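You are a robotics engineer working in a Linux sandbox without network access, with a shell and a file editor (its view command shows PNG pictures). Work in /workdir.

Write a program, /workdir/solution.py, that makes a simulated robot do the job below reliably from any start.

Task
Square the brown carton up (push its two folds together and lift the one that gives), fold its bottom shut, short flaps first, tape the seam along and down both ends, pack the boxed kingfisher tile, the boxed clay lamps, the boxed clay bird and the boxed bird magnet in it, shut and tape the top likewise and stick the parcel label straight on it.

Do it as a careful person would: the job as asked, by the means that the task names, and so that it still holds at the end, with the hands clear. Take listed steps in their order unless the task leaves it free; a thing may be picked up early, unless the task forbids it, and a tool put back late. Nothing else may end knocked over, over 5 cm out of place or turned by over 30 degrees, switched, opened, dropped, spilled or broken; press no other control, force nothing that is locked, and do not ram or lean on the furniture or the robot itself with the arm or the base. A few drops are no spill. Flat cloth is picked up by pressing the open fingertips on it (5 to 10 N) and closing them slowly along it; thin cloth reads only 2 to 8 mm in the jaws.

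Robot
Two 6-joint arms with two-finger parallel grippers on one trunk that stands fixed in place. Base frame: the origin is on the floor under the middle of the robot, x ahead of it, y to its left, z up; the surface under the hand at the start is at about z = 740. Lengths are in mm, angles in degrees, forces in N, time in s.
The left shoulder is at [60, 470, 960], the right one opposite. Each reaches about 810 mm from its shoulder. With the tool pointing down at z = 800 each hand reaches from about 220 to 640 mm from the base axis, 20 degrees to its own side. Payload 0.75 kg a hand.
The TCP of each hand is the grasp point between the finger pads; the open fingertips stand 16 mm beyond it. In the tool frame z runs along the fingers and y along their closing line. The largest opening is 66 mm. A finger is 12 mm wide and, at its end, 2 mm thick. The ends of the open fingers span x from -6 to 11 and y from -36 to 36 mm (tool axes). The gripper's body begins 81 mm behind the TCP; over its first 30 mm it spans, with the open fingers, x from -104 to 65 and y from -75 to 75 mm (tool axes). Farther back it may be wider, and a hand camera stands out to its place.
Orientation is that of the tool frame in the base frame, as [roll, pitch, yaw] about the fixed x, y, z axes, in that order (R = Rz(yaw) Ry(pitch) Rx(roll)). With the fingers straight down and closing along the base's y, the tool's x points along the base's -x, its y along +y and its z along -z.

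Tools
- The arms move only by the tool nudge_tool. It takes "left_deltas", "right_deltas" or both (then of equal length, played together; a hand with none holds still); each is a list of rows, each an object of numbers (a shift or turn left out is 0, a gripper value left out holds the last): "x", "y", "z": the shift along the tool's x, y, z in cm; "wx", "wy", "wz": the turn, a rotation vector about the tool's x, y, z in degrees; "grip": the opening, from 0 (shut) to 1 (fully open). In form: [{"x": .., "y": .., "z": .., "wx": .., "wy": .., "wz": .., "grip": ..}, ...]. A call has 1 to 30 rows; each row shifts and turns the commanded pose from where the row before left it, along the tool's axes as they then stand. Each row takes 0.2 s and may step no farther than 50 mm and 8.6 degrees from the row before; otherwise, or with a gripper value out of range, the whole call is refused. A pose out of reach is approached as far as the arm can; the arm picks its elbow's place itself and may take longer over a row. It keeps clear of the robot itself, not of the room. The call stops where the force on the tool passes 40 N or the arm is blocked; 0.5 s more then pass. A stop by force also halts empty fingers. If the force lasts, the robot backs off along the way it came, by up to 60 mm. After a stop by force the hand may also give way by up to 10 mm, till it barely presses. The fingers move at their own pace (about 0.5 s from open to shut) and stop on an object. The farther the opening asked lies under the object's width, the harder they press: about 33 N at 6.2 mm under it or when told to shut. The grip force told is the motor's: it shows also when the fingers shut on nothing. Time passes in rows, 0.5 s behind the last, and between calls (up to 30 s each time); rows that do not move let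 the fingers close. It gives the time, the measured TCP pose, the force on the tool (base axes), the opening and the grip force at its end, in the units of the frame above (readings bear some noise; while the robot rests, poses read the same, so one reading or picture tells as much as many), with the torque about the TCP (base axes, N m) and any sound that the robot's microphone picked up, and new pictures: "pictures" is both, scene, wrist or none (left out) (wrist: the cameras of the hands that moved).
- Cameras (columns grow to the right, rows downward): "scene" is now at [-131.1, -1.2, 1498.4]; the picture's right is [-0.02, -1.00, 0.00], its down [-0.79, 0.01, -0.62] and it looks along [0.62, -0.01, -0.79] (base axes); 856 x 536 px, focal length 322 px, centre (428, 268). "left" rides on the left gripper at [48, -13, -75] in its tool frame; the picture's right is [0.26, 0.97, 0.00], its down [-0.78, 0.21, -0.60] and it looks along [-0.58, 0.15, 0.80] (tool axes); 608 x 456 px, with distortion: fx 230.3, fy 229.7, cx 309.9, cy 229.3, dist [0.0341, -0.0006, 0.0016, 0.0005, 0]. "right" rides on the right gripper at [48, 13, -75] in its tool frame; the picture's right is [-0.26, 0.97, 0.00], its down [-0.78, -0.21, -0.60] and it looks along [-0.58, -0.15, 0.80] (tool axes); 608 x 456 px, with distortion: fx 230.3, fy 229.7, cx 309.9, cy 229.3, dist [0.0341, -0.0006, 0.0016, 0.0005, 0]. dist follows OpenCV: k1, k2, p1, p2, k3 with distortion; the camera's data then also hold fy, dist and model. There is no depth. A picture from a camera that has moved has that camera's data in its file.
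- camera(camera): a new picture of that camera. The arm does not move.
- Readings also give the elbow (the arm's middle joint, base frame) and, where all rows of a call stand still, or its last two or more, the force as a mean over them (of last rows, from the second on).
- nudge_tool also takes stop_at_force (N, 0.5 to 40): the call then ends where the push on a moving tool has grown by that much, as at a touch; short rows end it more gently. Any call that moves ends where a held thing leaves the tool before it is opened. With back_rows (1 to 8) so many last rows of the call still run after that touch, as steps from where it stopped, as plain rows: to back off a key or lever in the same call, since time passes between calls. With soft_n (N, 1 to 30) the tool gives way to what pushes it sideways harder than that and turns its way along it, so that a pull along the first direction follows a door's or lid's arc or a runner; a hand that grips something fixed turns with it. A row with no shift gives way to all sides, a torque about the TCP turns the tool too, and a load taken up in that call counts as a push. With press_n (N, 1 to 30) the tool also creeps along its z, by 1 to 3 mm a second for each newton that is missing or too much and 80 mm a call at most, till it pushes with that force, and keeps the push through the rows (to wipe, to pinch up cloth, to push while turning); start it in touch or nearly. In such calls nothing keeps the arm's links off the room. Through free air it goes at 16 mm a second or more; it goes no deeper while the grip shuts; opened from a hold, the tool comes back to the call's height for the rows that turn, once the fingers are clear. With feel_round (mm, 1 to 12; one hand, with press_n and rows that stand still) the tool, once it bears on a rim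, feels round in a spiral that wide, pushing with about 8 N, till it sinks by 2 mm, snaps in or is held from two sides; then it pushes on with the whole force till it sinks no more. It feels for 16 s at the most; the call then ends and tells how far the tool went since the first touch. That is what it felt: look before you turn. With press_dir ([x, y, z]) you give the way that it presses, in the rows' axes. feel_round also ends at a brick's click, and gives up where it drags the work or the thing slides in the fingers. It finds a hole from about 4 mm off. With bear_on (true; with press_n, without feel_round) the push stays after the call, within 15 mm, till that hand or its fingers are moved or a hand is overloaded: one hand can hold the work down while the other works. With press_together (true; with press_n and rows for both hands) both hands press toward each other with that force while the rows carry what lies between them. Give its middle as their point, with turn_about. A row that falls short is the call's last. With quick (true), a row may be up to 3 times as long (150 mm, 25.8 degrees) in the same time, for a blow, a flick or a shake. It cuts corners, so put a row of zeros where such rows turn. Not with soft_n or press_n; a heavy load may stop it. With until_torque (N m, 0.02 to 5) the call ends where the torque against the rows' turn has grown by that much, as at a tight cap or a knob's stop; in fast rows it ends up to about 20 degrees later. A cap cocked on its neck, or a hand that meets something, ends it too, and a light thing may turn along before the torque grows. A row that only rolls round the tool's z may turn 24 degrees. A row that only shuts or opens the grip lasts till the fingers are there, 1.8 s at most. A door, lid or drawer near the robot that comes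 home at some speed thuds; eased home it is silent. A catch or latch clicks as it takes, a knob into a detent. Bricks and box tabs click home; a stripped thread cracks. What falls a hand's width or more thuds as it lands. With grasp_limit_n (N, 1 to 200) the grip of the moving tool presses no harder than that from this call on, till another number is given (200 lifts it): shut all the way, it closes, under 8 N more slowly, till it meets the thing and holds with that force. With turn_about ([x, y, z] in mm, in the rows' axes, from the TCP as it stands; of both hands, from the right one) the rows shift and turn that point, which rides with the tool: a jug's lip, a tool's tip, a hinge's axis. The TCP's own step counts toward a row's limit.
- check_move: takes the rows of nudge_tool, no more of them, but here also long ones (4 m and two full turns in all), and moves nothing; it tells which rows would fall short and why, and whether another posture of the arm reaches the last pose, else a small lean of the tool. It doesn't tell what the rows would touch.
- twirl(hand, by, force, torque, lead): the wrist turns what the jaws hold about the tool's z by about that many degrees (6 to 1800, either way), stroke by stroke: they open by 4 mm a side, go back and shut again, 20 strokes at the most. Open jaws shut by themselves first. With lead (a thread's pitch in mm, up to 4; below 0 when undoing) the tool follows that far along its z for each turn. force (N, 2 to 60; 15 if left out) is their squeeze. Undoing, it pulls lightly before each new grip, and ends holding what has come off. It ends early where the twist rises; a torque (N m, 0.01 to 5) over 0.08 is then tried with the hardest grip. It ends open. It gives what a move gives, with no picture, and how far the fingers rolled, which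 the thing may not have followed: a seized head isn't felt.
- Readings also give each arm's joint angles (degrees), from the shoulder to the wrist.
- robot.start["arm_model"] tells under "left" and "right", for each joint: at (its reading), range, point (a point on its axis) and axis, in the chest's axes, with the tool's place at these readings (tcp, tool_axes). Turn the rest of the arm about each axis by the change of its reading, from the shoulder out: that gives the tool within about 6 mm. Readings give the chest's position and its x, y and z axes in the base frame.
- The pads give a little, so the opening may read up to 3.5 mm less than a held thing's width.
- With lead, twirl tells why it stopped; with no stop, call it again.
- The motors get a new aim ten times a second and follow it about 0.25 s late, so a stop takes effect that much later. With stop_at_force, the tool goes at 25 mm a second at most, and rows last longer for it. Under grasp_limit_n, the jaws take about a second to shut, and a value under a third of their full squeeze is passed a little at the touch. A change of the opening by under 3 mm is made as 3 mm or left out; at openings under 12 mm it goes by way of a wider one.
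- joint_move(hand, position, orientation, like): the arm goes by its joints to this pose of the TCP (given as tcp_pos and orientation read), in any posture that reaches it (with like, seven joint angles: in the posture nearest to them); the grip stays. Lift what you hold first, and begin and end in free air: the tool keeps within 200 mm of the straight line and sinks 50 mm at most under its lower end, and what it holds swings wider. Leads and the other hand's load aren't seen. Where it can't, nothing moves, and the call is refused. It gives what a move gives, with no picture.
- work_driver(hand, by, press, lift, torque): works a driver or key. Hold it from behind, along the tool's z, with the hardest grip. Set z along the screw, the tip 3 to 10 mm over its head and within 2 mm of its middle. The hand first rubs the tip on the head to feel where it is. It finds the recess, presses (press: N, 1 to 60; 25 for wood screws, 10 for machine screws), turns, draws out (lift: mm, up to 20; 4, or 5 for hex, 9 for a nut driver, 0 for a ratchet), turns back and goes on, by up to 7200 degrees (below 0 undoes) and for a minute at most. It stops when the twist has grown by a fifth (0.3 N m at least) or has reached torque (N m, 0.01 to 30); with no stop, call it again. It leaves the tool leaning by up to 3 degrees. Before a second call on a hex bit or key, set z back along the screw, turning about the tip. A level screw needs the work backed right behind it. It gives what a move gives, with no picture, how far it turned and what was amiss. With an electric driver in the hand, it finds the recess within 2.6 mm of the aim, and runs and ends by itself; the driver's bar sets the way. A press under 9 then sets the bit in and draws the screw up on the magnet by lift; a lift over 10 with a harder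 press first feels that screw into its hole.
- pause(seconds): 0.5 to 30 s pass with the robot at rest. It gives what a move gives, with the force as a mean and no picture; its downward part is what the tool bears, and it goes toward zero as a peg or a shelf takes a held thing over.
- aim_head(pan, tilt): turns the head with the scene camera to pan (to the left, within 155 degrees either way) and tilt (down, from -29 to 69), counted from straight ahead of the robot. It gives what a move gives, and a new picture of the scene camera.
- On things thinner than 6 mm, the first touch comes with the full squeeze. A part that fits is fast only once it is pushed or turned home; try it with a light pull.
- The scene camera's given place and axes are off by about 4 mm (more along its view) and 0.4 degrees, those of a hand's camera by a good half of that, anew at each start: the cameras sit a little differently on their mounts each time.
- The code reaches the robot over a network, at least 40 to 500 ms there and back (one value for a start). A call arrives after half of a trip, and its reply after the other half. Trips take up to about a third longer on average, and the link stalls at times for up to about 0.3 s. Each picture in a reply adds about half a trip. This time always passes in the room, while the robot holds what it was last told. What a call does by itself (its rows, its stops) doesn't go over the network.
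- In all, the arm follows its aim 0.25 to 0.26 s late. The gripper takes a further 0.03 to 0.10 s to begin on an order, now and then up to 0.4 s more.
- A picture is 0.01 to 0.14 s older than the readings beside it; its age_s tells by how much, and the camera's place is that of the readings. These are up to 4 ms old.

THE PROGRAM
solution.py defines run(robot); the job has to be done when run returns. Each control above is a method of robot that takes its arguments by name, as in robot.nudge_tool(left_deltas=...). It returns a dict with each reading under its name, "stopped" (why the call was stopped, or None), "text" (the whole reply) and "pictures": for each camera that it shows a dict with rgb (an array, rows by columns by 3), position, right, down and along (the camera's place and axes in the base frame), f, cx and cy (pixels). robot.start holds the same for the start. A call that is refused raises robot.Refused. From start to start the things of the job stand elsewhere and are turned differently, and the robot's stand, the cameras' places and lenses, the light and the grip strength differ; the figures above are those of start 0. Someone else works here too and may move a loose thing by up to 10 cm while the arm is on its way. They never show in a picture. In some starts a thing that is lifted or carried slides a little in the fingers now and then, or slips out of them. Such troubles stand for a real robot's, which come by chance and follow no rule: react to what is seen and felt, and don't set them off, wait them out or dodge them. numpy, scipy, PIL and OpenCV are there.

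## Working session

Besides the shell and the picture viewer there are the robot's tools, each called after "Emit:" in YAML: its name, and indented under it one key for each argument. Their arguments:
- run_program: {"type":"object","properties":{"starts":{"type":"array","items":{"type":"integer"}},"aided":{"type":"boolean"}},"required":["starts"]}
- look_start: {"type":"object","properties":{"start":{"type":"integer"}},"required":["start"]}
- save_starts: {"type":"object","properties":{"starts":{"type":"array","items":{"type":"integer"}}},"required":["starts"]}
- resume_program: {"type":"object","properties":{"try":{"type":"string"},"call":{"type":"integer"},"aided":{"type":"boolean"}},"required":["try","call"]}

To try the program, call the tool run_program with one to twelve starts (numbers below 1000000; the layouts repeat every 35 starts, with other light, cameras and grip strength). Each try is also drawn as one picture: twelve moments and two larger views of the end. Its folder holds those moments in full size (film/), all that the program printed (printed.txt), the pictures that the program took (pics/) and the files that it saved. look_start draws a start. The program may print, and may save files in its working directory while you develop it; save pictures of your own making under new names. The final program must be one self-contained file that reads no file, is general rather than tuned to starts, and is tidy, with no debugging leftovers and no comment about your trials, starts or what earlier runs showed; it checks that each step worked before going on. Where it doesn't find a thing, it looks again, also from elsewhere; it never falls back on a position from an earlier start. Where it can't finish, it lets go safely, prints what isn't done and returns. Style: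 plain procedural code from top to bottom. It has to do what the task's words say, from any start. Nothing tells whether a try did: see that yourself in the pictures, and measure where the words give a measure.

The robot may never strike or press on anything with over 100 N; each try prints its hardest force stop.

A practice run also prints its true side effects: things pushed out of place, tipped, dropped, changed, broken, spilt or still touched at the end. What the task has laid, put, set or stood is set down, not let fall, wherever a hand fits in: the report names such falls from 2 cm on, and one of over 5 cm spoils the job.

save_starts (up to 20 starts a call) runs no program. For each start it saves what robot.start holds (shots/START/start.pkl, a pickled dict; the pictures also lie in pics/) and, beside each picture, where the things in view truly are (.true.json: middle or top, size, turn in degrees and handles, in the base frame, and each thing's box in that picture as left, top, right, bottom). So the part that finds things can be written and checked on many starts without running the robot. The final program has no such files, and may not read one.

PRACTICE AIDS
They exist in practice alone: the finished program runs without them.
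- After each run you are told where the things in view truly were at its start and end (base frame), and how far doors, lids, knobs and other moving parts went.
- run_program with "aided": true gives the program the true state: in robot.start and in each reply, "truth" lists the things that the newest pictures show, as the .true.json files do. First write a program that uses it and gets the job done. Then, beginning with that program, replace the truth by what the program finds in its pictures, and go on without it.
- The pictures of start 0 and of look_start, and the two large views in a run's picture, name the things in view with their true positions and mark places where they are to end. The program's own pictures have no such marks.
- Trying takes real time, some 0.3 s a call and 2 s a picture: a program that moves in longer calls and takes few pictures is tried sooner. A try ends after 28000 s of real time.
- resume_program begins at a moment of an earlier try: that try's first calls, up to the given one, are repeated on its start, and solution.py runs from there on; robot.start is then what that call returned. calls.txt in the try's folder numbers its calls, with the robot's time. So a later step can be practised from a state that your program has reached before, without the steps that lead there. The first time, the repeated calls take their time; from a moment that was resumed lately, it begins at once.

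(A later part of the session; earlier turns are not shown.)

```bash
cd /workdir; cat src/a_core.py
```

```text
"""Square up a flat carton, tape its bottom, pack four boxed goods, tape its top and label it.

Lengths are in mm, angles in degrees, forces in N. A pose is (position, rotation matrix).
"""
import itertools
from types import SimpleNamespace

import cv2
import numpy as np
import scipy.sparse as sparse
from scipy.optimize import least_squares, minimize
from scipy.sparse.csgraph import connected_components
from scipy.spatial.transform import Rotation

X, Y, Z = np.eye(3)
HANDS = ("left", "right")
TABLE = 740.0
TIP = np.array([0, 0, 16.0])  # between the fingertips, tool axes
NOW = SimpleNamespace()       # the robot, its newest readings and what is known of the scene
ARM = {}                      # per hand: calibration, aim and command


class Failed(Exception):
    """A step did not work."""


class OutOfReach(Failed):
    """An arm cannot follow a route."""


# ---------------------------------------------------------------- geometry

def unit(v):
    v = np.asarray(v, float)
    return v / np.linalg.norm(v)


def cross(a, b):
    return np.array([a[1] * b[2] - a[2] * b[1], a[2] * b[0] - a[0] * b[2], a[0] * b[1] - a[1] * b[0]])


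def sin(a):
    return np.sin(np.radians(a))


def cos(a):
    return np.cos(np.radians(a))


def wrap(a, period=360):
    return (a + period / 2) % period - period / 2


def azimuth(v):
    return np.degrees(np.arctan2(v[1], v[0]))


def rot_y(a):
    c, s = cos(a), sin(a)
    return np.array([[c, 0, s], [0, 1, 0], [-s, 0, c]])


def rot_z(a):
    c, s = cos(a), sin(a)
    return np.array([[c, -s, 0], [s, c, 0], [0, 0, 1]])


def turn(vector):
    return Rotation.from_rotvec(vector, degrees=True).as_matrix()


def turn_of(matrix):
    return Rotation.from_matrix(matrix).as_rotvec(degrees=True)


def tool(along, x=None, y=None):
    """The tool's rotation with its fingers along a direction and its x or y near another."""
    z = unit(along)
    y = cross(z, x) if y is None else np.asarray(y, float)
    y = unit(y - z * (y @ z))
    return np.column_stack([cross(y, z), y, z])


def leaning(toward, tilt, roll=0):
    """The tool's rotation with its fingers down and its body leaning by `tilt` toward a level direction."""
    return tool(-toward * sin(tilt) - Z * cos(tilt), x=toward * cos(tilt) - Z * sin(tilt)) @ rot_z(roll)


def at(point, rotation, own=TIP):
    """The pose that brings the tool's point `own` to `point`."""
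    return np.asarray(point, float) - rotation @ own, rotation


# ---------------------------------------------------------------- the arms

SHOULDER = {"left": np.array([60.0, 470, 960]), "right": np.array([60.0, -470, 960])}
MIRROR = {"left": -1, "right": 1}
UPPER_ARM, ELBOW_SET, FOREARM, WRIST_TO_TCP = 305.85, 11.23, 300.0, 199.7
JOINT_LOW = np.array([-175, -104, 18, -175, -105, -175.0])
JOINT_HIGH = np.array([175, 70, 178, 175, 126, 175.0])
FRICTION = np.array([0.12, 0.5, 0.1, 0.13, 0.12, 0.15])  # lag of each joint, degrees
FRICTION_PER_LOAD = 0.075                                # further lag per N m
SAG = np.array([0, 0.17, 0.09, 0.5, 0.25, 0])            # degrees per N m of the arm's weight
GIVE = np.array([0.35, 0.235, 0.155, 0.85, 0.45, 1.5])   # degrees per N m of outer load
PLATFORM = (175.0, 833.0)                                # its front edge and its top
BODY = np.array([[-5, y, -95, 30] for y in (-55, 0, 55)]  # balls that cover the hand: x, y, z, radius
                + [[-88, 0, -122, 32], [52, 0, -87, 24], [0, 0, -150, 40], [0, 0, -200, 45]], float)


def links(hand, q):
    """TCP pose, elbow, wrist centre and joint axes for joint angles q."""
    s = MIRROR[hand]
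    base = rot_z(s * q[0])
    elbow = SHOULDER[hand] + base @ rot_y(q[1] + ELBOW_SET)[:, 2] * UPPER_ARM
    fore = base @ rot_y(q[1] + q[2])
    wrist = elbow + fore[:, 2] * FOREARM
    rolled = fore @ rot_z(s * q[3])
    rotation = rolled @ rot_y(q[4]) @ rot_z(s * q[5])
    axes = np.array([s * Z, base[:, 1], base[:, 1], s * fore[:, 2], rolled[:, 1], s * rotation[:, 2]])
    return wrist + rotation[:, 2] * WRIST_TO_TCP, rotation, elbow, wrist, axes


def forward(hand, q):
    return links(hand, q)[:2]


def inverse(hand, pose):
    """Both wrist postures that reach the pose; none if it is too far."""
    s = MIRROR[hand]
    w = pose[0] - pose[1][:, 2] * WRIST_TO_TCP - SHOULDER[hand]
    c = (w @ w - UPPER_ARM ** 2 - FOREARM ** 2) / (2 * UPPER_ARM * FOREARM)
    if abs(c) > 1:
        return []
    bend = np.degrees(np.arccos(c))
    lean = np.degrees(np.arctan2(np.hypot(w[0], w[1]), w[2]) - np.arctan2(FOREARM * sin(bend), UPPER_ARM + FOREARM * c))
    m = (rot_z(azimuth(w)) @ rot_y(lean + bend)).T @ pose[1]
    q4, q5, q6 = azimuth(m[:, 2]), np.degrees(np.arccos(np.clip(m[2, 2], -1, 1))), azimuth([-m[2, 0], m[2, 1]])
    arm = [s * azimuth(w), lean - ELBOW_SET, bend + ELBOW_SET]
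    return [np.array(arm + [s * q4, q5, s * q6]), np.array(arm + [s * wrap(q4 + 180), -q5, s * wrap(q6 + 180)])]


def nearest(hand, pose, near):
    options = [near + wrap(q - near) for q in inverse(hand, pose)]
    return min(options, key=lambda q: np.abs(q - near).sum(), default=None)


def margin(q):
    return -99 if q is None else np.minimum(q - JOINT_LOW, JOINT_HIGH - q).min()


def headroom(hand, q):
    """How far the gripper's body, its cameras and the wrist stay clear of the robot's platform."""
    p, rotation = forward(hand, q)
    points = p + BODY[:, :3] @ rotation.T
    ahead, above = points[:, 0] - PLATFORM[0], points[:, 2] - PLATFORM[1]
    return (np.hypot(np.maximum(ahead, 0), np.maximum(above, 0)) + np.minimum(np.maximum(ahead, above), 0) - BODY[:, 3]).min()


def command_for(hand, q, way, push):
    """The pose to ask for so that the soft joints come to q while the tool exerts `push`."""
    arm = ARM[hand]
    p, rotation, elbow, wrist, axes = links(hand, q)
    pivots = np.array([SHOULDER[hand], SHOULDER[hand], elbow, wrist, wrist, wrist])

    def torque(point, force):
        return (np.cross(point - pivots, force) * axes).sum(1) / 1000

    weight = (torque((SHOULDER[hand] + elbow) / 2, -7.85 * Z) * (np.arange(6) < 2)
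              + torque((elbow + wrist) / 2, -7.85 * Z) * (np.arange(6) < 3)
              + torque(wrist + 90 * rotation[:, 2], -8.8 * Z))
    outer = torque(p + rotation @ arm.load_at, -arm.load * Z) + torque(p + rotation @ arm.push_at, -push)
    lag = way * (FRICTION + FRICTION_PER_LOAD * np.abs(weight + outer))
    return q - arm.offset + lag - SAG * weight - GIVE * outer + arm.trim


def call(name, **arguments):
    try:
        reply = getattr(NOW.robot, name)(**arguments)
    except NOW.robot.Refused as refusal:
        raise Failed("the robot refused a move: " + str(refusal)) from None
    NOW.read = {key: value for key, value in NOW.read.items() if "mean" not in key}
    NOW.read.update({key: value for key, value in reply.items() if key != "pictures"})
    return reply


def joints_read(hand):
    return np.delete(np.array(NOW.read[hand + "_joint angles"], float), 2)


def pose_read(hand):
    rotation = Rotation.from_euler("xyz", NOW.read[hand + "_orientation"], degrees=True).as_matrix()
    return np.array(NOW.read[hand + "_tcp_pos"], float), rotation


def joints(hand):
    """The true joint angles, refined by the finer pose reading."""
    rough = joints_read(hand)
    fine = nearest(hand, pose_read(hand), rough)
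    if fine is None or np.abs(fine - rough).max() > 0.5:
        fine = rough
    return fine + ARM[hand].offset


def where(hand, own=None):
    """The true pose of the tool, or the true place of one of its points."""
    p, rotation = forward(hand, joints(hand))
    return (p, rotation) if own is None else p + rotation @ own


def aim(hand):
    return forward(hand, ARM[hand].q)


def shifted(hand, by):
    p, rotation = aim(hand)
    return p + by, rotation


def force(hand):
    return np.array(NOW.read.get(hand + "_mean force") or NOW.read[hand + "_contact_force"], float)


def opening(hand):
    return NOW.read[hand + "_grip_width"]


def rebase(hand):
    """Take the place where the hand is as its aim and command, as the robot does after a stop."""
    arm = ARM[hand]
    arm.q, arm.command = joints(hand), pose_read(hand)
    arm.way, arm.trim, arm.push, arm.adrift = np.zeros(6), np.zeros(6), np.zeros(3), True


def play(paths, grip=None, push=None, rest=2, **options):
    """Run the hands along equally long lists of joint angles. True unless the robot stopped them."""
    commands = {}
    for hand, path in paths.items():
        arm = ARM[hand]
        before, after = arm.push, np.asarray((push or {}).get(hand, arm.push), float)
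        commands[hand] = [arm.command]
        for k, q in enumerate(path):
            step = q - arm.q
            arm.way = np.clip(arm.way + step / 0.1, -1, 1)
            arm.trim = arm.trim * np.exp(-np.abs(step) / 12)
            arm.q, arm.push = q, before + (after - before) * (k + 1) / len(path)
            commands[hand].append(forward(hand, command_for(hand, q, arm.way, arm.push)))
        arm.command = commands[hand][-1]
    rows = {hand: [] for hand in paths}
    for k in range(len(commands[hand]) - 1):
        steps = {h: (c[k][1].T @ (c[k + 1][0] - c[k][0]), turn_of(c[k][1].T @ c[k + 1][1])) for h, c in commands.items()}
        parts = 1 + int(max(max(np.linalg.norm(s) / 49, np.linalg.norm(w) / 8.5) for s, w in steps.values()))
        for h, (s, w) in steps.items():
            for i in range(parts):
                values = np.r_[turn(w * i / parts).T @ s / parts / 10, w / parts]
                rows[h].append(dict(zip(("x", "y", "z", "wx", "wy", "wz"), map(float, values))))
    for hand in rows:
        rows[hand] += [{} for _ in range(rest)]
        if grip and hand in grip:
            rows[hand][0]["grip"] = float(np.clip(grip[hand] / 66, 0, 1))
    for first in range(0, len(rows[hand]), 30):
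        reply = call("nudge_tool", **{h + "_deltas": r[first:first + 30] for h, r in rows.items()}, **options)
        NOW.stop = reply["stopped"] or ("short" if "out of reach" in reply["text"] else None)
        if NOW.stop:
            for h in paths:
                rebase(h)
            return False
    return True


def trace(routes, speed, spin, starts=None):
    """Joint paths that lead the hands together on straight lines through their poses; None if out of reach."""
    routes = {h: r if isinstance(r, list) else [r] for h, r in routes.items()}
    paths = {h: [starts[h] if starts else ARM[h].q] for h in routes}
    for k in range(max(map(len, routes.values()))):
        legs = {}
        for h, route in routes.items():
            (p, rotation), goal = forward(h, paths[h][-1]), route[min(k, len(route) - 1)]
            legs[h] = p, rotation, goal[0] - p, turn_of(rotation.T @ goal[1])
        count = max(1, int(np.ceil(5 * max(max(np.linalg.norm(s) / speed, np.linalg.norm(w) / spin) for _, _, s, w in legs.values()) - 0.05)))
        for h, (p, rotation, s, w) in legs.items():
            for share in np.arange(1, count + 1) / count:
                q = nearest(h, (p + s * share, rotation @ turn(w * share)), paths[h][-1])
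                if margin(q) < min(0, margin(paths[h][0])):
                    return None
                paths[h].append(q)
    return {h: path[1:] for h, path in paths.items()}


def by_hand(left, right):
    return {hand: value for hand, value in zip(HANDS, (left, right)) if value is not None}


def go(left=None, right=None, speed=150, spin=35, **options):
    """Move along straight lines through a pose or a list of poses for each hand."""
    paths = trace(by_hand(left, right), speed, spin)
    if paths is None:
        raise OutOfReach("a pose is out of reach")
    if not play(paths, **options):
        raise Failed("a move was stopped: " + NOW.stop)


def both(routes, first, last=None, **options):
    """Move both hands to one pose of their routes, or along a stretch of them."""
    go(*[routes[hand][first] if last is None else routes[hand][first:last] for hand in HANDS], **options)


def posture(hand, pose):
    """The joint angles for a pose, with the forearm rolled least; None if out of reach."""
    return min((q for q in inverse(hand, pose) if margin(q) > 2), key=lambda q: abs(q[3]), default=None)


def hand_clearance(pose, width, points):
    """How clear a gripper, with its fingers, cameras and wrist, stays of points."""
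    parts = [([-5, 0, -95.5], [30, 75, 14.5]), ([-85, 0, -122], [25, 22, 23]), ([52, 0, -87], [13, 28, 13]), ([0, 0, -175], [42, 42, 65])]
    for near, far in ((0, 8), (8, 18), (18, 30), (30, 44), (44, 61), (61, 97)):
        back = (near + far) / 2
        thick = min(2 + 0.38 * back, 25)
        parts += [([0, side * (width + thick) / 2, 16 - back], [min(6 + 0.29 * back, 27), thick / 2, (far - near) / 2]) for side in (-1, 1)]
    middles, halves = np.array(parts).transpose(1, 0, 2)
    local = (points - pose[0]) @ pose[1]
    local = local[np.linalg.norm(local + Z * 100, axis=1) < 180]
    return outside(local[:, None], (middles, np.eye(3), halves)).min(initial=40)


def room(hand, poses, clear_of=np.zeros((0, 3))):
    """What is left to joint limits, a straight wrist, the platform and given points on the way through poses; and the first joint angles."""
    found = [(-99, None)]
    for first in inverse(hand, poses[0]):
        path = trace({hand: list(poses)}, 200, 60, {hand: first})
        if path and min(abs(q[4]) for q in path[hand]) < 14:
            path = trace({hand: list(poses)}, 40, 15, {hand: first})
        if path:
            spare = min(min(margin(q), abs(q[4]), headroom(hand, q), hand_clearance(forward(hand, q), 0, clear_of) + 4) for q in path[hand] + [first])
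            found.append((spare - abs(first[3]) / 1000, first))
    return max(found, key=lambda item: item[0])


def roomiest(hand, options, route, enough=22, **more):
    """The first option whose route has room enough, else the best one: its route, first joint angles and the option."""
    best = (3, None, None)
    for option in options:
        spare, first = room(hand, route(option), **more)
        if spare > best[0]:
            best = spare, first, option
        if spare >= enough:
            break
    if best[1] is None:
        raise OutOfReach("a pose is out of reach")
    return route(best[2]), best[1], best[2]


def glide(goals, **options):
    """Move evenly by the joints to the angles given per hand."""
    count = 1
    for hand, q in goals.items():
        poses = [forward(hand, ARM[hand].q + (q - ARM[hand].q) * share) for share in np.linspace(0, 1, 9)]
        for a, b in zip(poses, poses[1:]):
            count = max(count, 8 * np.linalg.norm(a[0] - b[0]) / 44, np.linalg.norm(turn_of(a[1].T @ b[1])))
        count = max(count, np.abs(q - ARM[hand].q).max() / 11)
    shares = np.linspace(0, 1, int(np.ceil(count)) + 1)[1:]
    done = play({h: [ARM[h].q + (q - ARM[h].q) * share for share in shares] for h, q in goals.items()}, **options)
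    if not done and NOW.stop != "short":
        raise Failed("a move was stopped: " + NOW.stop)
    for hand, q in goals.items():
        if not done or np.abs(joints(hand) - q).max() > 12:
            anchor(hand, q)


def swing(left=None, right=None, **options):
    """Move by the joints through free air. Rows cannot pass a straight wrist, so a short joint move does."""
    goals = by_hand(left, right)
    for hand in goals:
        if ARM[hand].adrift:
            anchor(hand, ARM[hand].q)
    straight = {h: ARM[h].q + (q - ARM[h].q) * ARM[h].q[4] / (ARM[h].q[4] - q[4]) for h, q in goals.items() if ARM[h].q[4] * q[4] < 0}
    if straight:
        bend = {hand: np.eye(6)[4] * 13 * np.sign(goals[hand][4]) for hand in straight}
        glide({h: straight[h] - bend[h] if h in straight else (ARM[h].q + q) / 2 for h, q in goals.items()}, **options)
        for hand in straight:
            anchor(hand, straight[hand] + bend[hand])
    glide(goals, **options)


def balls(hand, q, width):
    """Middles and radii of balls that cover fingers, gripper and forearm."""
    p, rotation, elbow, wrist, _ = links(hand, q)
    fingers = [[0, side * (width / 2 + out), z, radius] for side in (-1, 1) for out, z, radius in ((0, 10, 8), (4, -10, 15), (8, -35, 22), (10, -62, 27))]
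    own = np.vstack([fingers, BODY])
    forearm = wrist + np.outer(np.linspace(0.2, 1, 5), elbow - wrist)
    return np.vstack([p + own[:, :3] @ rotation.T, forearm]), np.r_[own[:, 3], [45] * 5]


def outside(points, block):
    """How far points lie outside a block given as (middle, axes, half sizes); below zero within it."""
    over = np.abs((points - block[0]) @ block[1]) - block[2]
    return np.linalg.norm(np.maximum(over, 0), axis=-1) + np.minimum(over.max(-1), 0)


def clearances(postures, blocks):
    """For joint angles of both arms: how clear each is of each block, and how clear they are of each other."""
    (a, a_size), (b, b_size) = [balls(hand, postures[hand], opening(hand)) for hand in HANDS]
    apart = (np.linalg.norm(a[:, None] - b, axis=2) - a_size[:, None] - b_size).min()
    return np.array([apart - 15] + [(outside(p, block) - size).min() for p, size in ((a, a_size), (b, b_size)) for block in blocks])


def rise(*hands, by=80):
    """Stop pushing and draw hands up and back along their fingers, or raise the arms where that is out of reach."""
    for hand in hands:
        ARM[hand].push = ARM[hand].push * 0
        try:
            go(**{hand: shifted(hand, (Z - aim(hand)[1][:, 2] / 2) * by)}, speed=80)
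        except Failed:
            play({hand: list(np.linspace(ARM[hand].q, np.maximum(ARM[hand].q - np.eye(6)[1] * by / 7, JOINT_LOW), 7))})


def travel(left=None, right=None, **options):
    """Move to joint angles by a way that keeps clear of the things on the table, raising the arms as need be."""
    goals, blocks = by_hand(left, right), obstacles()
    start = {hand: ARM[hand].q for hand in HANDS}
    end = {**start, **goals}
    needed = np.minimum(20, np.minimum(clearances(start, blocks), clearances(end, blocks)) - 2)

    def aside(postures, up, out):
        return {h: np.maximum(q - [out, up, 0, 0, 0, 0], JOINT_LOW + 5) if h in goals else q for h, q in postures.items()}

    best = (-np.inf, None)
    detours = [(0, 0), (12, 0), (0, 14), (12, 14), (25, 0), (25, 25), (40, 15)]
    for first, last in sorted(((a, b) for a in detours for b in detours), key=lambda pair: np.sum(pair)):
        stops = [start] + [aside(start, *first)] * any(first) + [aside(end, *last)] * any(last) + [end]
        spare = min((clearances({h: a[h] + (b[h] - a[h]) * share for h in HANDS}, blocks) - needed).min()
                    for a, b in zip(stops, stops[1:])
                    for share in np.linspace(0, 1, 3 + int(max(np.abs(a[h] - b[h]).max() for h in HANDS) / 7)))
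        if spare > best[0] + 1:
            best = spare, stops
        if spare >= 0:
            break
    for stop in best[1][1:]:
        swing(*[stop[h] if h in goals else None for h in HANDS], rest=2 if stop is end else 0, **options)


def miss(hand, own=TIP):
    """How far a point of the tool lies from its aim."""
    p, rotation = aim(hand)
    return where(hand, own) - p - rotation @ own


def settle(*hands, within=1.0, own=TIP, along=1):
    """In free air, trim the commands till the tools are at their aims, or are so along an axis."""
    for _ in range(3):
        off = [h for h in hands if np.linalg.norm(miss(h, own) * along) > within and np.linalg.norm(force(h)) < 13]
        if not off:
            break
        for hand in off:
            arm = ARM[hand]
            rest = np.clip(arm.q - joints(hand), -1.5, 1.5)
            matters = np.abs(rest) > 0.06
            arm.way = np.where(matters, np.sign(rest), arm.way)
            arm.trim = arm.trim + rest * matters * 0.9
        play({h: [ARM[h].q] for h in off}, rest=1)


def jaws(limit=200, **widths):
    """Open or shut the grippers to so many mm, pressing no harder than the limit."""
    rows = {h + "_deltas": [{"grip": float(np.clip(w / 66, 0, 1))}, {}] for h, w in widths.items()}
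    call("nudge_tool", grasp_limit_n=limit, **rows)


def anchor(hand, q):
    """Send the arm to joint angles by an absolute command, so that the command is known exactly."""
    arm = ARM[hand]
    arm.way = np.where(np.abs(q - arm.q) > 0.3, np.sign(q - arm.q), arm.way)
    arm.q, arm.trim, arm.push, arm.adrift = q, np.zeros(6), np.zeros(3), False
    asked = command_for(hand, q, arm.way, arm.push)
    arm.command = forward(hand, asked)
    angles = Rotation.from_matrix(arm.command[1]).as_euler("xyz", degrees=True)
    reply = call("joint_move", hand=hand, position=arm.command[0].tolist(), orientation=angles.tolist(),
                 like=np.insert(asked, 2, 0).tolist())
    if reply["stopped"]:
        rebase(hand)


def wake(robot):
    NOW.robot, NOW.read = robot, {key: value for key, value in robot.start.items() if key != "pictures"}
    for hand in HANDS:
        ARM[hand] = SimpleNamespace(offset=np.zeros(6), holds=None, load=0.0, load_at=np.zeros(3), push_at=TIP)
        rebase(hand)
```

```bash
cd /workdir; cat src/b_camera.py src/c_scene.py src/d1_match.py
```

```text
# ---------------------------------------------------------------- the cameras

SURVEY = np.array([[39, 19, 80, -12, 77, 2], [75, -17, 137, -61, 70, -32], [51, -13, 111, -9, 47, 37],
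                   [42, 3, 96, 9, 47, 154], [33, 36, 60, -2, 89, 108], [-8, 29, 81, 28, 109, 23],
                   [5, -24, 156, 77, 42, 59], [-48, -35, 155, 51, 56, 63]], float)  # varied postures over the table
CAMERA_DOUBT = {"scene": [0.4] * 3 + [4] * 3, "left": [0.25] * 3 + [2.5] * 3 + [2] * 6,
                "right": [0.25] * 3 + [2.5] * 3 + [2] * 6}  # turn and shift on the mount, then the joints' offsets


def camera_pose(view, error):
    """Where a camera truly was, given its error on the mount and its arm's joint offsets."""
    p, rotation = view.mount
    p, rotation = p + rotation @ error[3:6], rotation @ turn(error[:3])
    if view.name == "scene":
        return p, rotation
    tcp, axes = forward(view.name, view.q + error[6:])
    return tcp + axes @ p, axes @ rotation


def picture(name):
    """A new picture, with its camera's lens and true pose."""
    data = call("camera", camera=name)["pictures"][name]
    u, _, v = np.linalg.svd(np.column_stack([data["right"], data["down"], data["along"]]))
    view = SimpleNamespace(name=name, rgb=np.ascontiguousarray(data["rgb"], np.uint8),
                           focal=np.array([data["f"], data.get("fy", data["f"])]),
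                           middle=np.array([data["cx"], data["cy"]]), lens=np.array(data.get("dist", np.zeros(5)), float),
                           mount=(np.array(data["position"], float), u @ v),
                           arms={hand: (joints(hand), opening(hand)) for hand in HANDS})
    if name in HANDS:
        view.q = joints(name) - ARM[name].offset
        tcp, axes = forward(name, view.q)
        view.mount = axes.T @ (view.mount[0] - tcp), axes.T @ view.mount[1]
    view.eye, view.axes = camera_pose(view, NOW.error[name])
    return view


def distort(view, x, y):
    k1, k2, p1, p2, k3 = view.lens
    r = np.minimum(x * x + y * y, 9)
    gain = 1 + r * (k1 + r * (k2 + r * k3))
    return x * gain + 2 * p1 * x * y + p2 * (r + 2 * x * x), y * gain + p1 * (r + 2 * y * y) + 2 * p2 * x * y


def project(view, points):
    """The pixels of points; far outside the picture for points behind the camera."""
    local = (points - view.eye) @ view.axes
    depth = np.maximum(local[..., 2], 1e-3)
    return np.stack(distort(view, local[..., 0] / depth, local[..., 1] / depth), -1) * view.focal + view.middle


def rays(view, pixels):
    """The lines of sight through pixels, in the camera's axes, at depth 1."""
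    seen = (np.asarray(pixels, float) - view.middle) / view.focal
    true = seen.copy()
    for _ in range(8):
        true += seen - np.stack(distort(view, true[..., 0], true[..., 1]), -1)
    return np.concatenate([true, np.ones_like(true[..., :1])], -1)


def on_level(view, pixels, z):
    """Where the lines of sight through pixels meet the height z."""
    lines = rays(view, pixels) @ view.axes.T
    return view.eye + lines * (z - view.eye[2]) / np.minimum(lines[..., 2:], -1e-3)


def landmarks(views):
    """Spots that three or more views show: per sighting the view, the spot's number and the line of sight."""
    sift, lines, marks, pairs = cv2.SIFT_create(1300, contrastThreshold=0.015), [], [], []
    for view in views:
        light = cv2.erode(cv2.GaussianBlur(view.rgb.max(2), (0, 0), 1.5), np.ones((7, 7))) > 55
        spots, mark = sift.detectAndCompute(cv2.cvtColor(view.rgb, cv2.COLOR_RGB2GRAY), light.astype(np.uint8))
        lines.append(rays(view, np.array([spot.pt for spot in spots]).reshape(-1, 2)))
        marks.append(np.sqrt(mark / mark.sum(1, keepdims=True)) if spots else None)
    first = np.cumsum([0] + [len(line) for line in lines])
    for i, a in enumerate(views):
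        for j, b in enumerate(views[:i]):
            if min(len(lines[i]), len(lines[j])) < 12:
                continue
            alike = marks[i] @ marks[j].T
            best, (second, top) = alike.argmax(1), np.partition(alike, -2, axis=1)[:, -2:].T
            mine = np.flatnonzero((1 - top < 0.64 * (1 - second)) & (alike.argmax(0)[best] == np.arange(len(best))))
            normal = np.cross(lines[i][mine] @ a.axes.T, b.eye - a.eye)
            other = lines[j][best[mine]] @ b.axes.T
            mine = mine[np.abs((normal * other).sum(1)) < 0.15 * np.linalg.norm(normal, axis=1) * np.linalg.norm(other, axis=1)]
            if len(mine) >= 12:
                good = cv2.findEssentialMat(lines[i][mine, :2], lines[j][best[mine], :2], np.eye(3), cv2.RANSAC, 0.99, 0.005)[1]
                if good is not None and good.sum() >= 12:
                    mine = mine[good.ravel() > 0]
                    pairs.append([first[i] + mine, first[j] + best[mine]])
    if not pairs:
        raise Failed("the cameras show too little to find their places")
    pairs = np.hstack(pairs)
    count, spot = connected_components(sparse.coo_matrix((np.ones(pairs.shape[1]), pairs), (first[-1],) * 2), directed=False)
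    seer = np.repeat(np.arange(len(views)), np.diff(first))
    sightings, seers = np.bincount(spot), np.bincount(np.unique(spot * 100 + seer) // 100, minlength=count)
    keep = ((sightings >= 3) & (sightings == seers))[spot]
    return seer[keep], np.unique(spot[keep], return_inverse=True)[1], np.vstack(lines)[keep]


def block_matrix(values, column, columns):
    """A sparse matrix that has each small block of values in rows of its own, at the block column given."""
    return sparse.bsr_matrix((values, column, np.arange(len(values) + 1)),
                             (len(values) * values.shape[1], columns * values.shape[2])).tocsr()


def calibrate(views):
    """Find the joints' offsets and the cameras' errors that make all views agree (bundle adjustment)."""
    seer, spot, line = landmarks(views)
    doubt = np.concatenate(list(CAMERA_DOUBT.values()))
    part = {"scene": slice(0, 6), "left": slice(6, 18), "right": slice(18, 30)}
    error, count, focal = np.zeros(30), spot.max() + 1, np.array([view.focal[0] for view in views])[seer]

    def summed(values):
        total = np.zeros((count,) + values.shape[1:])
        np.add.at(total, spot, values)
        return total

    for step in range(14):
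        effect = np.zeros((len(views), 6, 30))
        for i, view in enumerate(views):
            view.eye, view.axes = camera_pose(view, error[part[view.name]])
            for k in np.arange(30)[part[view.name]]:
                eye, axes = camera_pose(view, (error + 1e-3 * np.eye(30)[k])[part[view.name]])
                effect[i, :, k] = np.r_[(axes @ view.axes.T)[[2, 0, 1], [1, 2, 0]], eye - view.eye] / 1e-3
        eye, axes = np.array([v.eye for v in views])[seer], np.array([v.axes for v in views])[seer]
        if step == 0:
            along = np.einsum("nij,nj->ni", axes, line) / np.linalg.norm(line, axis=1, keepdims=True)
            across = np.eye(3) - along[:, :, None] * along[:, None]
            points = np.linalg.solve(summed(across) + 1e-4 * np.eye(3),
                                     summed(across @ eye[..., None]) + 1e-4 * np.array([[500], [0], [TABLE]]))[..., 0]
        offset = points[spot] - eye
        local = np.einsum("nji,nj->ni", axes, offset)
        depth = np.maximum(local[:, 2:], 30)
        wrong = (local[:, :2] / depth - line[:, :2]) * focal[:, None]
        weight = (local[:, 2] > 30) / np.sqrt(max(0.7, 12 * 0.55 ** step) ** 2 + (wrong ** 2).sum(1))
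        slope = np.concatenate([np.tile(np.eye(2), (len(spot), 1, 1)), (-local[:, :2] / depth)[..., None]], 2)
        by_point = np.einsum("nij,nkj->nik", slope, axes) * (focal * weight / depth[:, 0])[:, None, None]
        by_view = block_matrix(np.concatenate([np.cross(by_point, offset[:, None]), -by_point], 2), seer, len(views))
        by_error, rest = by_view @ effect.reshape(-1, 30), (wrong * weight[:, None]).ravel()
        ease = block_matrix(np.linalg.inv(summed(by_point.transpose(0, 2, 1) @ by_point) + 1e-6 * np.eye(3)), np.arange(count), count)
        by_point = block_matrix(by_point, spot, count)
        shared, pull = by_point.T @ by_error, by_point.T @ rest
        change = -np.linalg.solve(by_error.T @ by_error - shared.T @ (ease @ shared) + np.diag(doubt ** -2.0),
                                  by_error.T @ rest - shared.T @ (ease @ pull) + error / doubt ** 2)
        error += change
        points -= (ease @ (pull + shared @ change)).reshape(-1, 3)
    NOW.error = {name: error[part[name]] for name in part}
    for view in views:
        view.eye, view.axes = camera_pose(view, NOW.error[view.name])
    return np.median(np.linalg.norm(wrong, axis=1)), points


def survey():
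    """Look at the table from many postures and calibrate arms and cameras by it. Gives the views."""
    NOW.error = {name: np.zeros(len(doubt)) for name, doubt in CAMERA_DOUBT.items()}
    call("aim_head", pan=0, tilt=50)
    views = []
    for q in SURVEY:
        swing(q, q, rest=3)
        views += [picture(hand) for hand in HANDS]
    views.append(picture("scene"))
    NOW.calibration = calibrate(views)
    for hand in HANDS:
        ARM[hand].offset = NOW.error[hand][6:]
        ARM[hand].q = ARM[hand].q + ARM[hand].offset
    return views


# ---------------------------------------------------------------- the things

LONG, WIDE, FLAP = 106.75, 76.75, 76.0  # from the carton's middle to its walls' middle planes; a flap's length
STANCES = {"sleeve": (True, 78.5, 0), "bottom up": (False, 126.5, 0),  # lying, height of the middle, angle of the far flaps
           "on its side": (True, 78.5, 90), "upright": (False, 52.25, 90)}
GUN_GRIP, GUN_ROLLER = np.array([-38, -17, -9.0]), np.array([141.5, -50.5, 0])  # gun axes: x to its head, z up as it lies
GUN_WEIGHT, GUN_WEIGHT_AT = 3.8, np.array([15, -7, 0.0])
GUN_REACH = 682  # farther from the shoulder, the arm cannot lift the gun
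BOARD = TABLE + 12
FOLD_EDGE = 8.6  # height of the flat carton's right fold over the table
GOODS = {"kingfisher tile": SimpleNamespace(size=(85, 54, 26), colour="teal", place=(-60, 0)),  # place: along and across the carton
         "clay lamps": SimpleNamespace(size=(96, 50, 30), colour="red", place=(62, 0)),
         "clay bird": SimpleNamespace(size=(62, 42, 36), colour="yellow", place=(0, -35)),
         "bird magnet": SimpleNamespace(size=(58, 46, 22), colour="white", place=(0, 35))}


def carton_state(place, az, stance, shear=90.0):
    """The carton over a place. Its long side e heads to az; flaps: right, left, far, near, 90 when shut."""
    return SimpleNamespace(middle=np.r_[place[:2], TABLE], az=az, stance=stance, shear=shear, flaps=np.zeros(4), taped=False)


def sleeve():
    """Of the lying carton: the middle of the wall on the table, the way to its right and the way from the robot."""
    e = rot_z(NOW.box.az) @ X
    return NOW.box.middle, e, cross(Z, e)


def lid():
    """Of the standing carton: the middle of its shut top, the way along the seam and the way across."""
    middle, e, m = sleeve()
    return middle + Z * (STANCES[NOW.box.stance][1] + 52.25), e, m


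def carton_faces(box):
    """The corners of the four walls, the four near flaps and the four far flaps."""
    lying, height, far = STANCES[box.stance]
    side = 2 * WIDE * np.array([cos(box.shear), sin(box.shear), 0])
    a = -X * LONG - (Y * WIDE if lying else side / 2)
    b = a + 2 * X * LONG
    walls, flaps = [], [[], []]
    for k, (p, q) in enumerate(((b, b + side), (a + side, a), (b + side, a + side), (a, b))):
        along, hinge = unit(q - p), 46.5 if k < 2 else 50.5
        walls.append([p - Z * hinge, q - Z * hinge, q + Z * hinge, p + Z * hinge])
        for found, end, angle in zip(flaps, (Z, -Z), (box.flaps[k], far)):
            base, reach = [p + along * 3 + end * hinge, q - along * 3 + end * hinge], FLAP * (end * cos(angle) + cross(Z, along) * sin(angle))
            found.append(base + [base[1] + reach, base[0] + reach])
    return np.array(walls + flaps[0] + flaps[1]) @ (rot_z(box.az) @ turn(X * 90 * lying)).T + box.middle + Z * height


def good_state(name, place, az, way=0):
    """A good resting at a place on its bottom, top, side or end, with its sizes as it lies."""
    length, width, height = GOODS[name].size
    size = np.array([(length, width, height), (length, width, height), (length, height, width), (width, height, length)][way], float)
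    return SimpleNamespace(middle=place + Z * size[2] / 2, az=az, way=way, size=size, colour=GOODS[name].colour)


def good_faces(good):
    """The corners of a good's top and of its four sides."""
    ring = np.array([[1, 1], [-1, 1], [-1, -1], [1, -1], [1, 1]])
    faces = [[[*p, 1] for p in ring[:4]]] + [[[*p, -1], [*q, -1], [*q, 1], [*p, 1]] for p, q in zip(ring, ring[1:])]
    return np.array(faces) * good.size / 2 @ rot_z(good.az).T + good.middle


def oblong(x0, x1, y0, y1, z):
    return np.array([[x0, y0, z], [x1, y0, z], [x1, y1, z], [x0, y1, z]], float)


def disc(x, y, z, radius):
    return np.array([[x + radius * cos(a), y + radius * sin(a), z] for a in range(0, 360, 18)])


def dotted(faces, step=7):
    """Points all over four-cornered faces."""
    points = []
    for a, b, _, d in faces:
        u, v = [np.linspace(0, 1, 2 + int(np.linalg.norm(corner - a) / step)) for corner in (b, d)]
        points.append((a + u[:, None, None] * (b - a) + v[:, None] * (d - a)).reshape(-1, 3))
    return np.vstack(points)


def loose_points(but=None):
    """Points all over the gun, the feeder and the goods on the table."""
    gun = np.vstack([disc(39, 7.5, 28, radius) for radius in (20, 40, 55)] + [disc(143.5, -52.5, 25, 14), dotted([oblong(-151, -22, -27, -7, 15)])])
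    feeder = dotted([oblong(-25, 86, -59, 59, 0), oblong(-57, -25, -38, 38, 0)], 12)
    return np.vstack([thing.middle + points @ rot_z(thing.az).T for thing, points in ((NOW.gun, gun), (NOW.label, feeder))]
                     + [dotted(good_faces(good)) for name, good in NOW.goods.items() if name != but])


def obstacles():
    """Blocks to keep clear of: the low things on the table, the leaflet behind the carton's first place, the carton."""
    axes = rot_z(NOW.box.az)
    corners = carton_faces(NOW.box).reshape(-1, 3) @ axes
    low, high = corners.min(0), corners.max(0) + Z * 30 * (ARM["left"].holds is not None)
    return [(np.array([0, 0, TABLE]), np.eye(3), np.array([2000, 2000, 95])),
            (np.r_[NOW.origin + [400, -75], TABLE], np.eye(3), np.array([200, 320, 270])),
            (axes @ (low + high) / 2, axes, (high - low) / 2)]


def work_place():
    """A free place between the boards, where the flat carton lay, that both hands reach well."""
    x, y = NOW.origin
    return np.array([max(x - 115, 355), np.clip(20, y - 150, y + 8)])


def roll_place():
    """Where the low hands pass between the things on either side."""
    return np.array([max(NOW.origin[0] - 92, 360), NOW.origin[1] - 8])


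def pack_place():
    """As far from the goods as the left hand reaches."""
    return np.array([work_place()[0], np.clip(0, NOW.origin[1] - 150, NOW.origin[1] - 5)])


def tape_place():
    """The place, clear of both boards, and the heading at which the carton turns its side to the right shoulder."""
    x, y = NOW.origin
    place = np.array([max(np.interp(y, [150, 190], [386, 355]), x - 108), np.clip(0, y - 141, y - 8)])
    return place, azimuth(place - SHOULDER["right"][:2]) - 91


# ---------------------------------------------------------------- matching shapes to pictures

COLOURS = {"teal": (155, 195, 0.17, 1, 0.15, 1), "red": (-15, 18, 0.35, 1, 0.15, 1), "yellow": (44, 62, 0.55, 1, 0.25, 1),
           "white": (-60, 300, 0, 0.2, 0.55, 1), "grey": (-60, 300, 0, 0.22, 0, 0.62), "blue": (198, 230, 0.33, 1, 0.15, 1),
           "orange": (18, 46, 0.62, 1, 0.25, 1), "card": (22, 52, 0.25, 0.8, 0.15, 1)}  # ranges of hue, saturation, value


def digest(view):
    """Add to a view its colours, its edges' doubled directions, and where the arms leave it free."""
    rgb = cv2.GaussianBlur(view.rgb.astype(np.float32) / 255, (0, 0), 0.6)
    view.hsv = cv2.cvtColor(rgb, cv2.COLOR_RGB2HSV)
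    view.hsv[..., 0] -= 360 * (view.hsv[..., 0] > 300)
    arms = np.zeros(rgb.shape[:2], np.uint8)
    for hand, (q, width) in view.arms.items():
        middles, sizes = balls(hand, q, width)
        middles, sizes = np.vstack([middles, np.linspace(SHOULDER[hand], links(hand, q)[2], 6)]), np.r_[sizes, [55] * 6]
        for pixel, depth, size in zip(project(view, middles), (middles - view.eye) @ view.axes[:, 2], sizes):
            if depth > 15 and np.abs(pixel).max() < 3000:
                cv2.circle(arms, tuple(map(int, pixel)), int(view.focal[0] * (size * 1.3 + 10) / depth), 1, -1)
    dark = (view.hsv[..., 2] < 0.14) | (view.hsv[..., 2] < 0.42) & (view.hsv[..., 1] < 0.33) & (np.abs(view.hsv[..., 0] - 105) > 40)
    view.free = 1 - cv2.dilate(cv2.morphologyEx(arms * dark, cv2.MORPH_OPEN, np.ones((2, 2))), np.ones((5, 5))).astype(np.float32)
    gx, gy = [cv2.Sobel(np.log(rgb + 0.12), -1, dx, 1 - dx, scale=1 / 8) for dx in (1, 0)]
    xx, yy, xy = (gx * gx).mean(2), (gy * gy).mean(2), (gx * gy).mean(2)
    steep = np.sqrt(xx + yy) + 1e-6
    view.layers = {("edges", 0): np.dstack([yy - xx, -2 * xy]) * (view.free / steep / (steep + 0.05))[..., None], ("free", 0): view.free}
    return view


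def look(*names):
    return [digest(picture(name)) for name in names]


def sample(view, name, pixels, blur=0):
    """The edges, the free share or a colour's share at rows of pixels, blurred by about so many pixels."""
    level = int(np.clip(np.round(np.log2(blur + 1e-3)) + 1, 0, 6))
    if (name, 0) not in view.layers:
        view.layers[name, 0] = cv2.inRange(view.hsv, COLOURS[name][::2], COLOURS[name][1::2]) * view.free / 255
    if (name, level) not in view.layers:
        view.layers[name, level] = cv2.GaussianBlur(view.layers[name, 0], (0, 0), 2 ** (level - 1))
    return cv2.remap(view.layers[name, level], np.clip(pixels, -9, 9999).astype(np.float32), None, cv2.INTER_LINEAR)


def outline(corners, step):
    """Points along the sides of a polygon, and the side's direction at each."""
    sides = np.roll(corners, -1, 0) - corners
    lengths = np.linalg.norm(sides, axis=1)
    count = int(lengths.sum() / step) + 1
    side, share = np.divmod(np.interp((np.arange(count) + 0.5) / count * lengths.sum(), np.r_[0, np.cumsum(lengths)], np.arange(len(sides) + 1)), 1)
    side = side.astype(int)
    return corners[side] + sides[side] * share[:, None], sides[side] / lengths[side, None]


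def shape(faces, colours, step):
    """Convex faces with marks on them: points on their edges, and points within that are to have their colours."""
    faces, colours = [np.asarray(face, float) for face in faces], np.broadcast_to(colours, len(faces))
    edges, within = [outline(face, step) for face in faces], {}
    for face, colour in zip(faces, colours):
        for share in (0.85, 0.5) if colour else ():
            within.setdefault(colour, []).append(outline(face.mean(0) + (face - face.mean(0)) * share, step * 2)[0])
    points, along = map(np.vstack, zip(*edges))
    return SimpleNamespace(faces=faces, marks={"edges": points, **{name: np.vstack(p) for name, p in within.items()}}, along=along)


def in_sight(eye, points, faces):
    """Which points no face hides from the eye."""
    seen, lines = np.ones(len(points), bool), points - eye
    for face in faces:
        sides = np.roll(face, -1, 0) - face
        normal = unit(cross(sides[0], sides[1]))
        inward = np.cross(normal, sides) / np.linalg.norm(sides, axis=1, keepdims=True)
        height, beyond = (eye - face[0]) @ normal, (points - face[0]) @ normal
        behind = np.flatnonzero(beyond * np.sign(height) < -0.4)
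        through = eye + lines[behind] * (height / (height - beyond[behind]))[:, None]
        seen[behind[(through @ inward.T - (face * inward).sum(1)).min(1) > -0.5]] = False
    return seen


def edge_support(view, points, along, shifts, blur):
    """For each shift and each point: how well the picture has an edge there that runs the given way."""
    way = project(view, points + along) - project(view, points)
    double = 2 * np.arctan2(way[:, 1], way[:, 0])
    return (sample(view, "edges", project(view, points + shifts[:, None]), blur) * np.column_stack([np.cos(double), np.sin(double)])).sum(2)


def visible(views, model, pose):
    return [{name: in_sight((view.eye - pose[0]) @ pose[1], points, model.faces) for name, points in model.marks.items()} for view in views]


def support(views, model, pose, sight, shifts, blur):
    """For each shift of a posed shape: the edge and the colour found at its marks; and how many of each are in view."""
    found, counts = np.zeros((2, len(shifts))), np.zeros(2)
    for view, seen in zip(views, sight):
        pixels = blur * view.focal[0] / np.linalg.norm(pose[0] - view.eye)
        for name, points in model.marks.items():
            if seen[name].any():
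                points, kind = pose[0] + points[seen[name]] @ pose[1].T, int(name != "edges")
                if kind:
                    found[1] += sample(view, name, project(view, points + shifts[:, None]), pixels).sum(1)
                else:
                    found[0] += edge_support(view, points, model.along[seen[name]] @ pose[1].T, shifts, pixels).sum(1) * max(1, pixels / 2) ** 0.7
                counts[kind] += sample(view, "free", project(view, points[None])).sum()
    return found, counts


def fit(views, model, pose, reach, swing, plane=np.eye(3), coarse=None):
    """Shift a shape within a plane and turn it there, from coarse to fine, till it matches the views.

    Gives its pose, and the shares of its edges and of its colours that the views show.
    """
    size, step = np.linalg.norm(model.marks["edges"], axis=1).mean(), min(max(reach / 5, 2), 8 + reach / 60)
    weights = np.array([1, 0.4 * len(model.marks["edges"]) / max(1, sum(map(len, model.marks.values())) - len(model.marks["edges"]))])
    best, used = [(0, pose)], coarse or views
    while step > 0.25:
        across, turns = np.arange(-round(reach / step), round(reach / step) + 1) * step, int(np.ceil(np.radians(swing) * size / step))
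        shifts, found = np.stack(np.meshgrid(across, across, 0), -1).reshape(-1, 3) @ plane.T, []
        for _, (p, rotation) in best:
            sights = {}
            for angle in np.linspace(-swing, swing, 2 * turns + 1):
                turned, key = (p, turn(plane[:, 2] * angle) @ rotation), round(angle / 40)
                sights[key] = sights.get(key) or visible(used, model, turned)
                worth = weights @ support(used, model, turned, sights[key], shifts, step * 0.55)[0]
                found += [(worth[k], (p + shifts[k], turned[1])) for k in np.argsort(-worth)[:1 + len(shifts) // 300]]
        best = []
        for worth, (p, rotation) in sorted(found, key=lambda item: -item[0])[:300]:
            if len(best) < step - 1.5 * bool(best) and all(np.linalg.norm(p - q) + np.linalg.norm(rotation - r) * size > 3 * step for _, (q, r) in best) or not best:
                best.append((worth, (p, rotation)))
        used, step = views, step / 2
        reach, swing = 2 * step, min(swing, np.degrees(2 * step / size))
    pose = best[0][1]
    found, counts = support(views, model, pose, visible(views, model, pose), np.zeros((1, 3)), 0.5)
    return pose, found[:, 0] / (counts + 10)
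```

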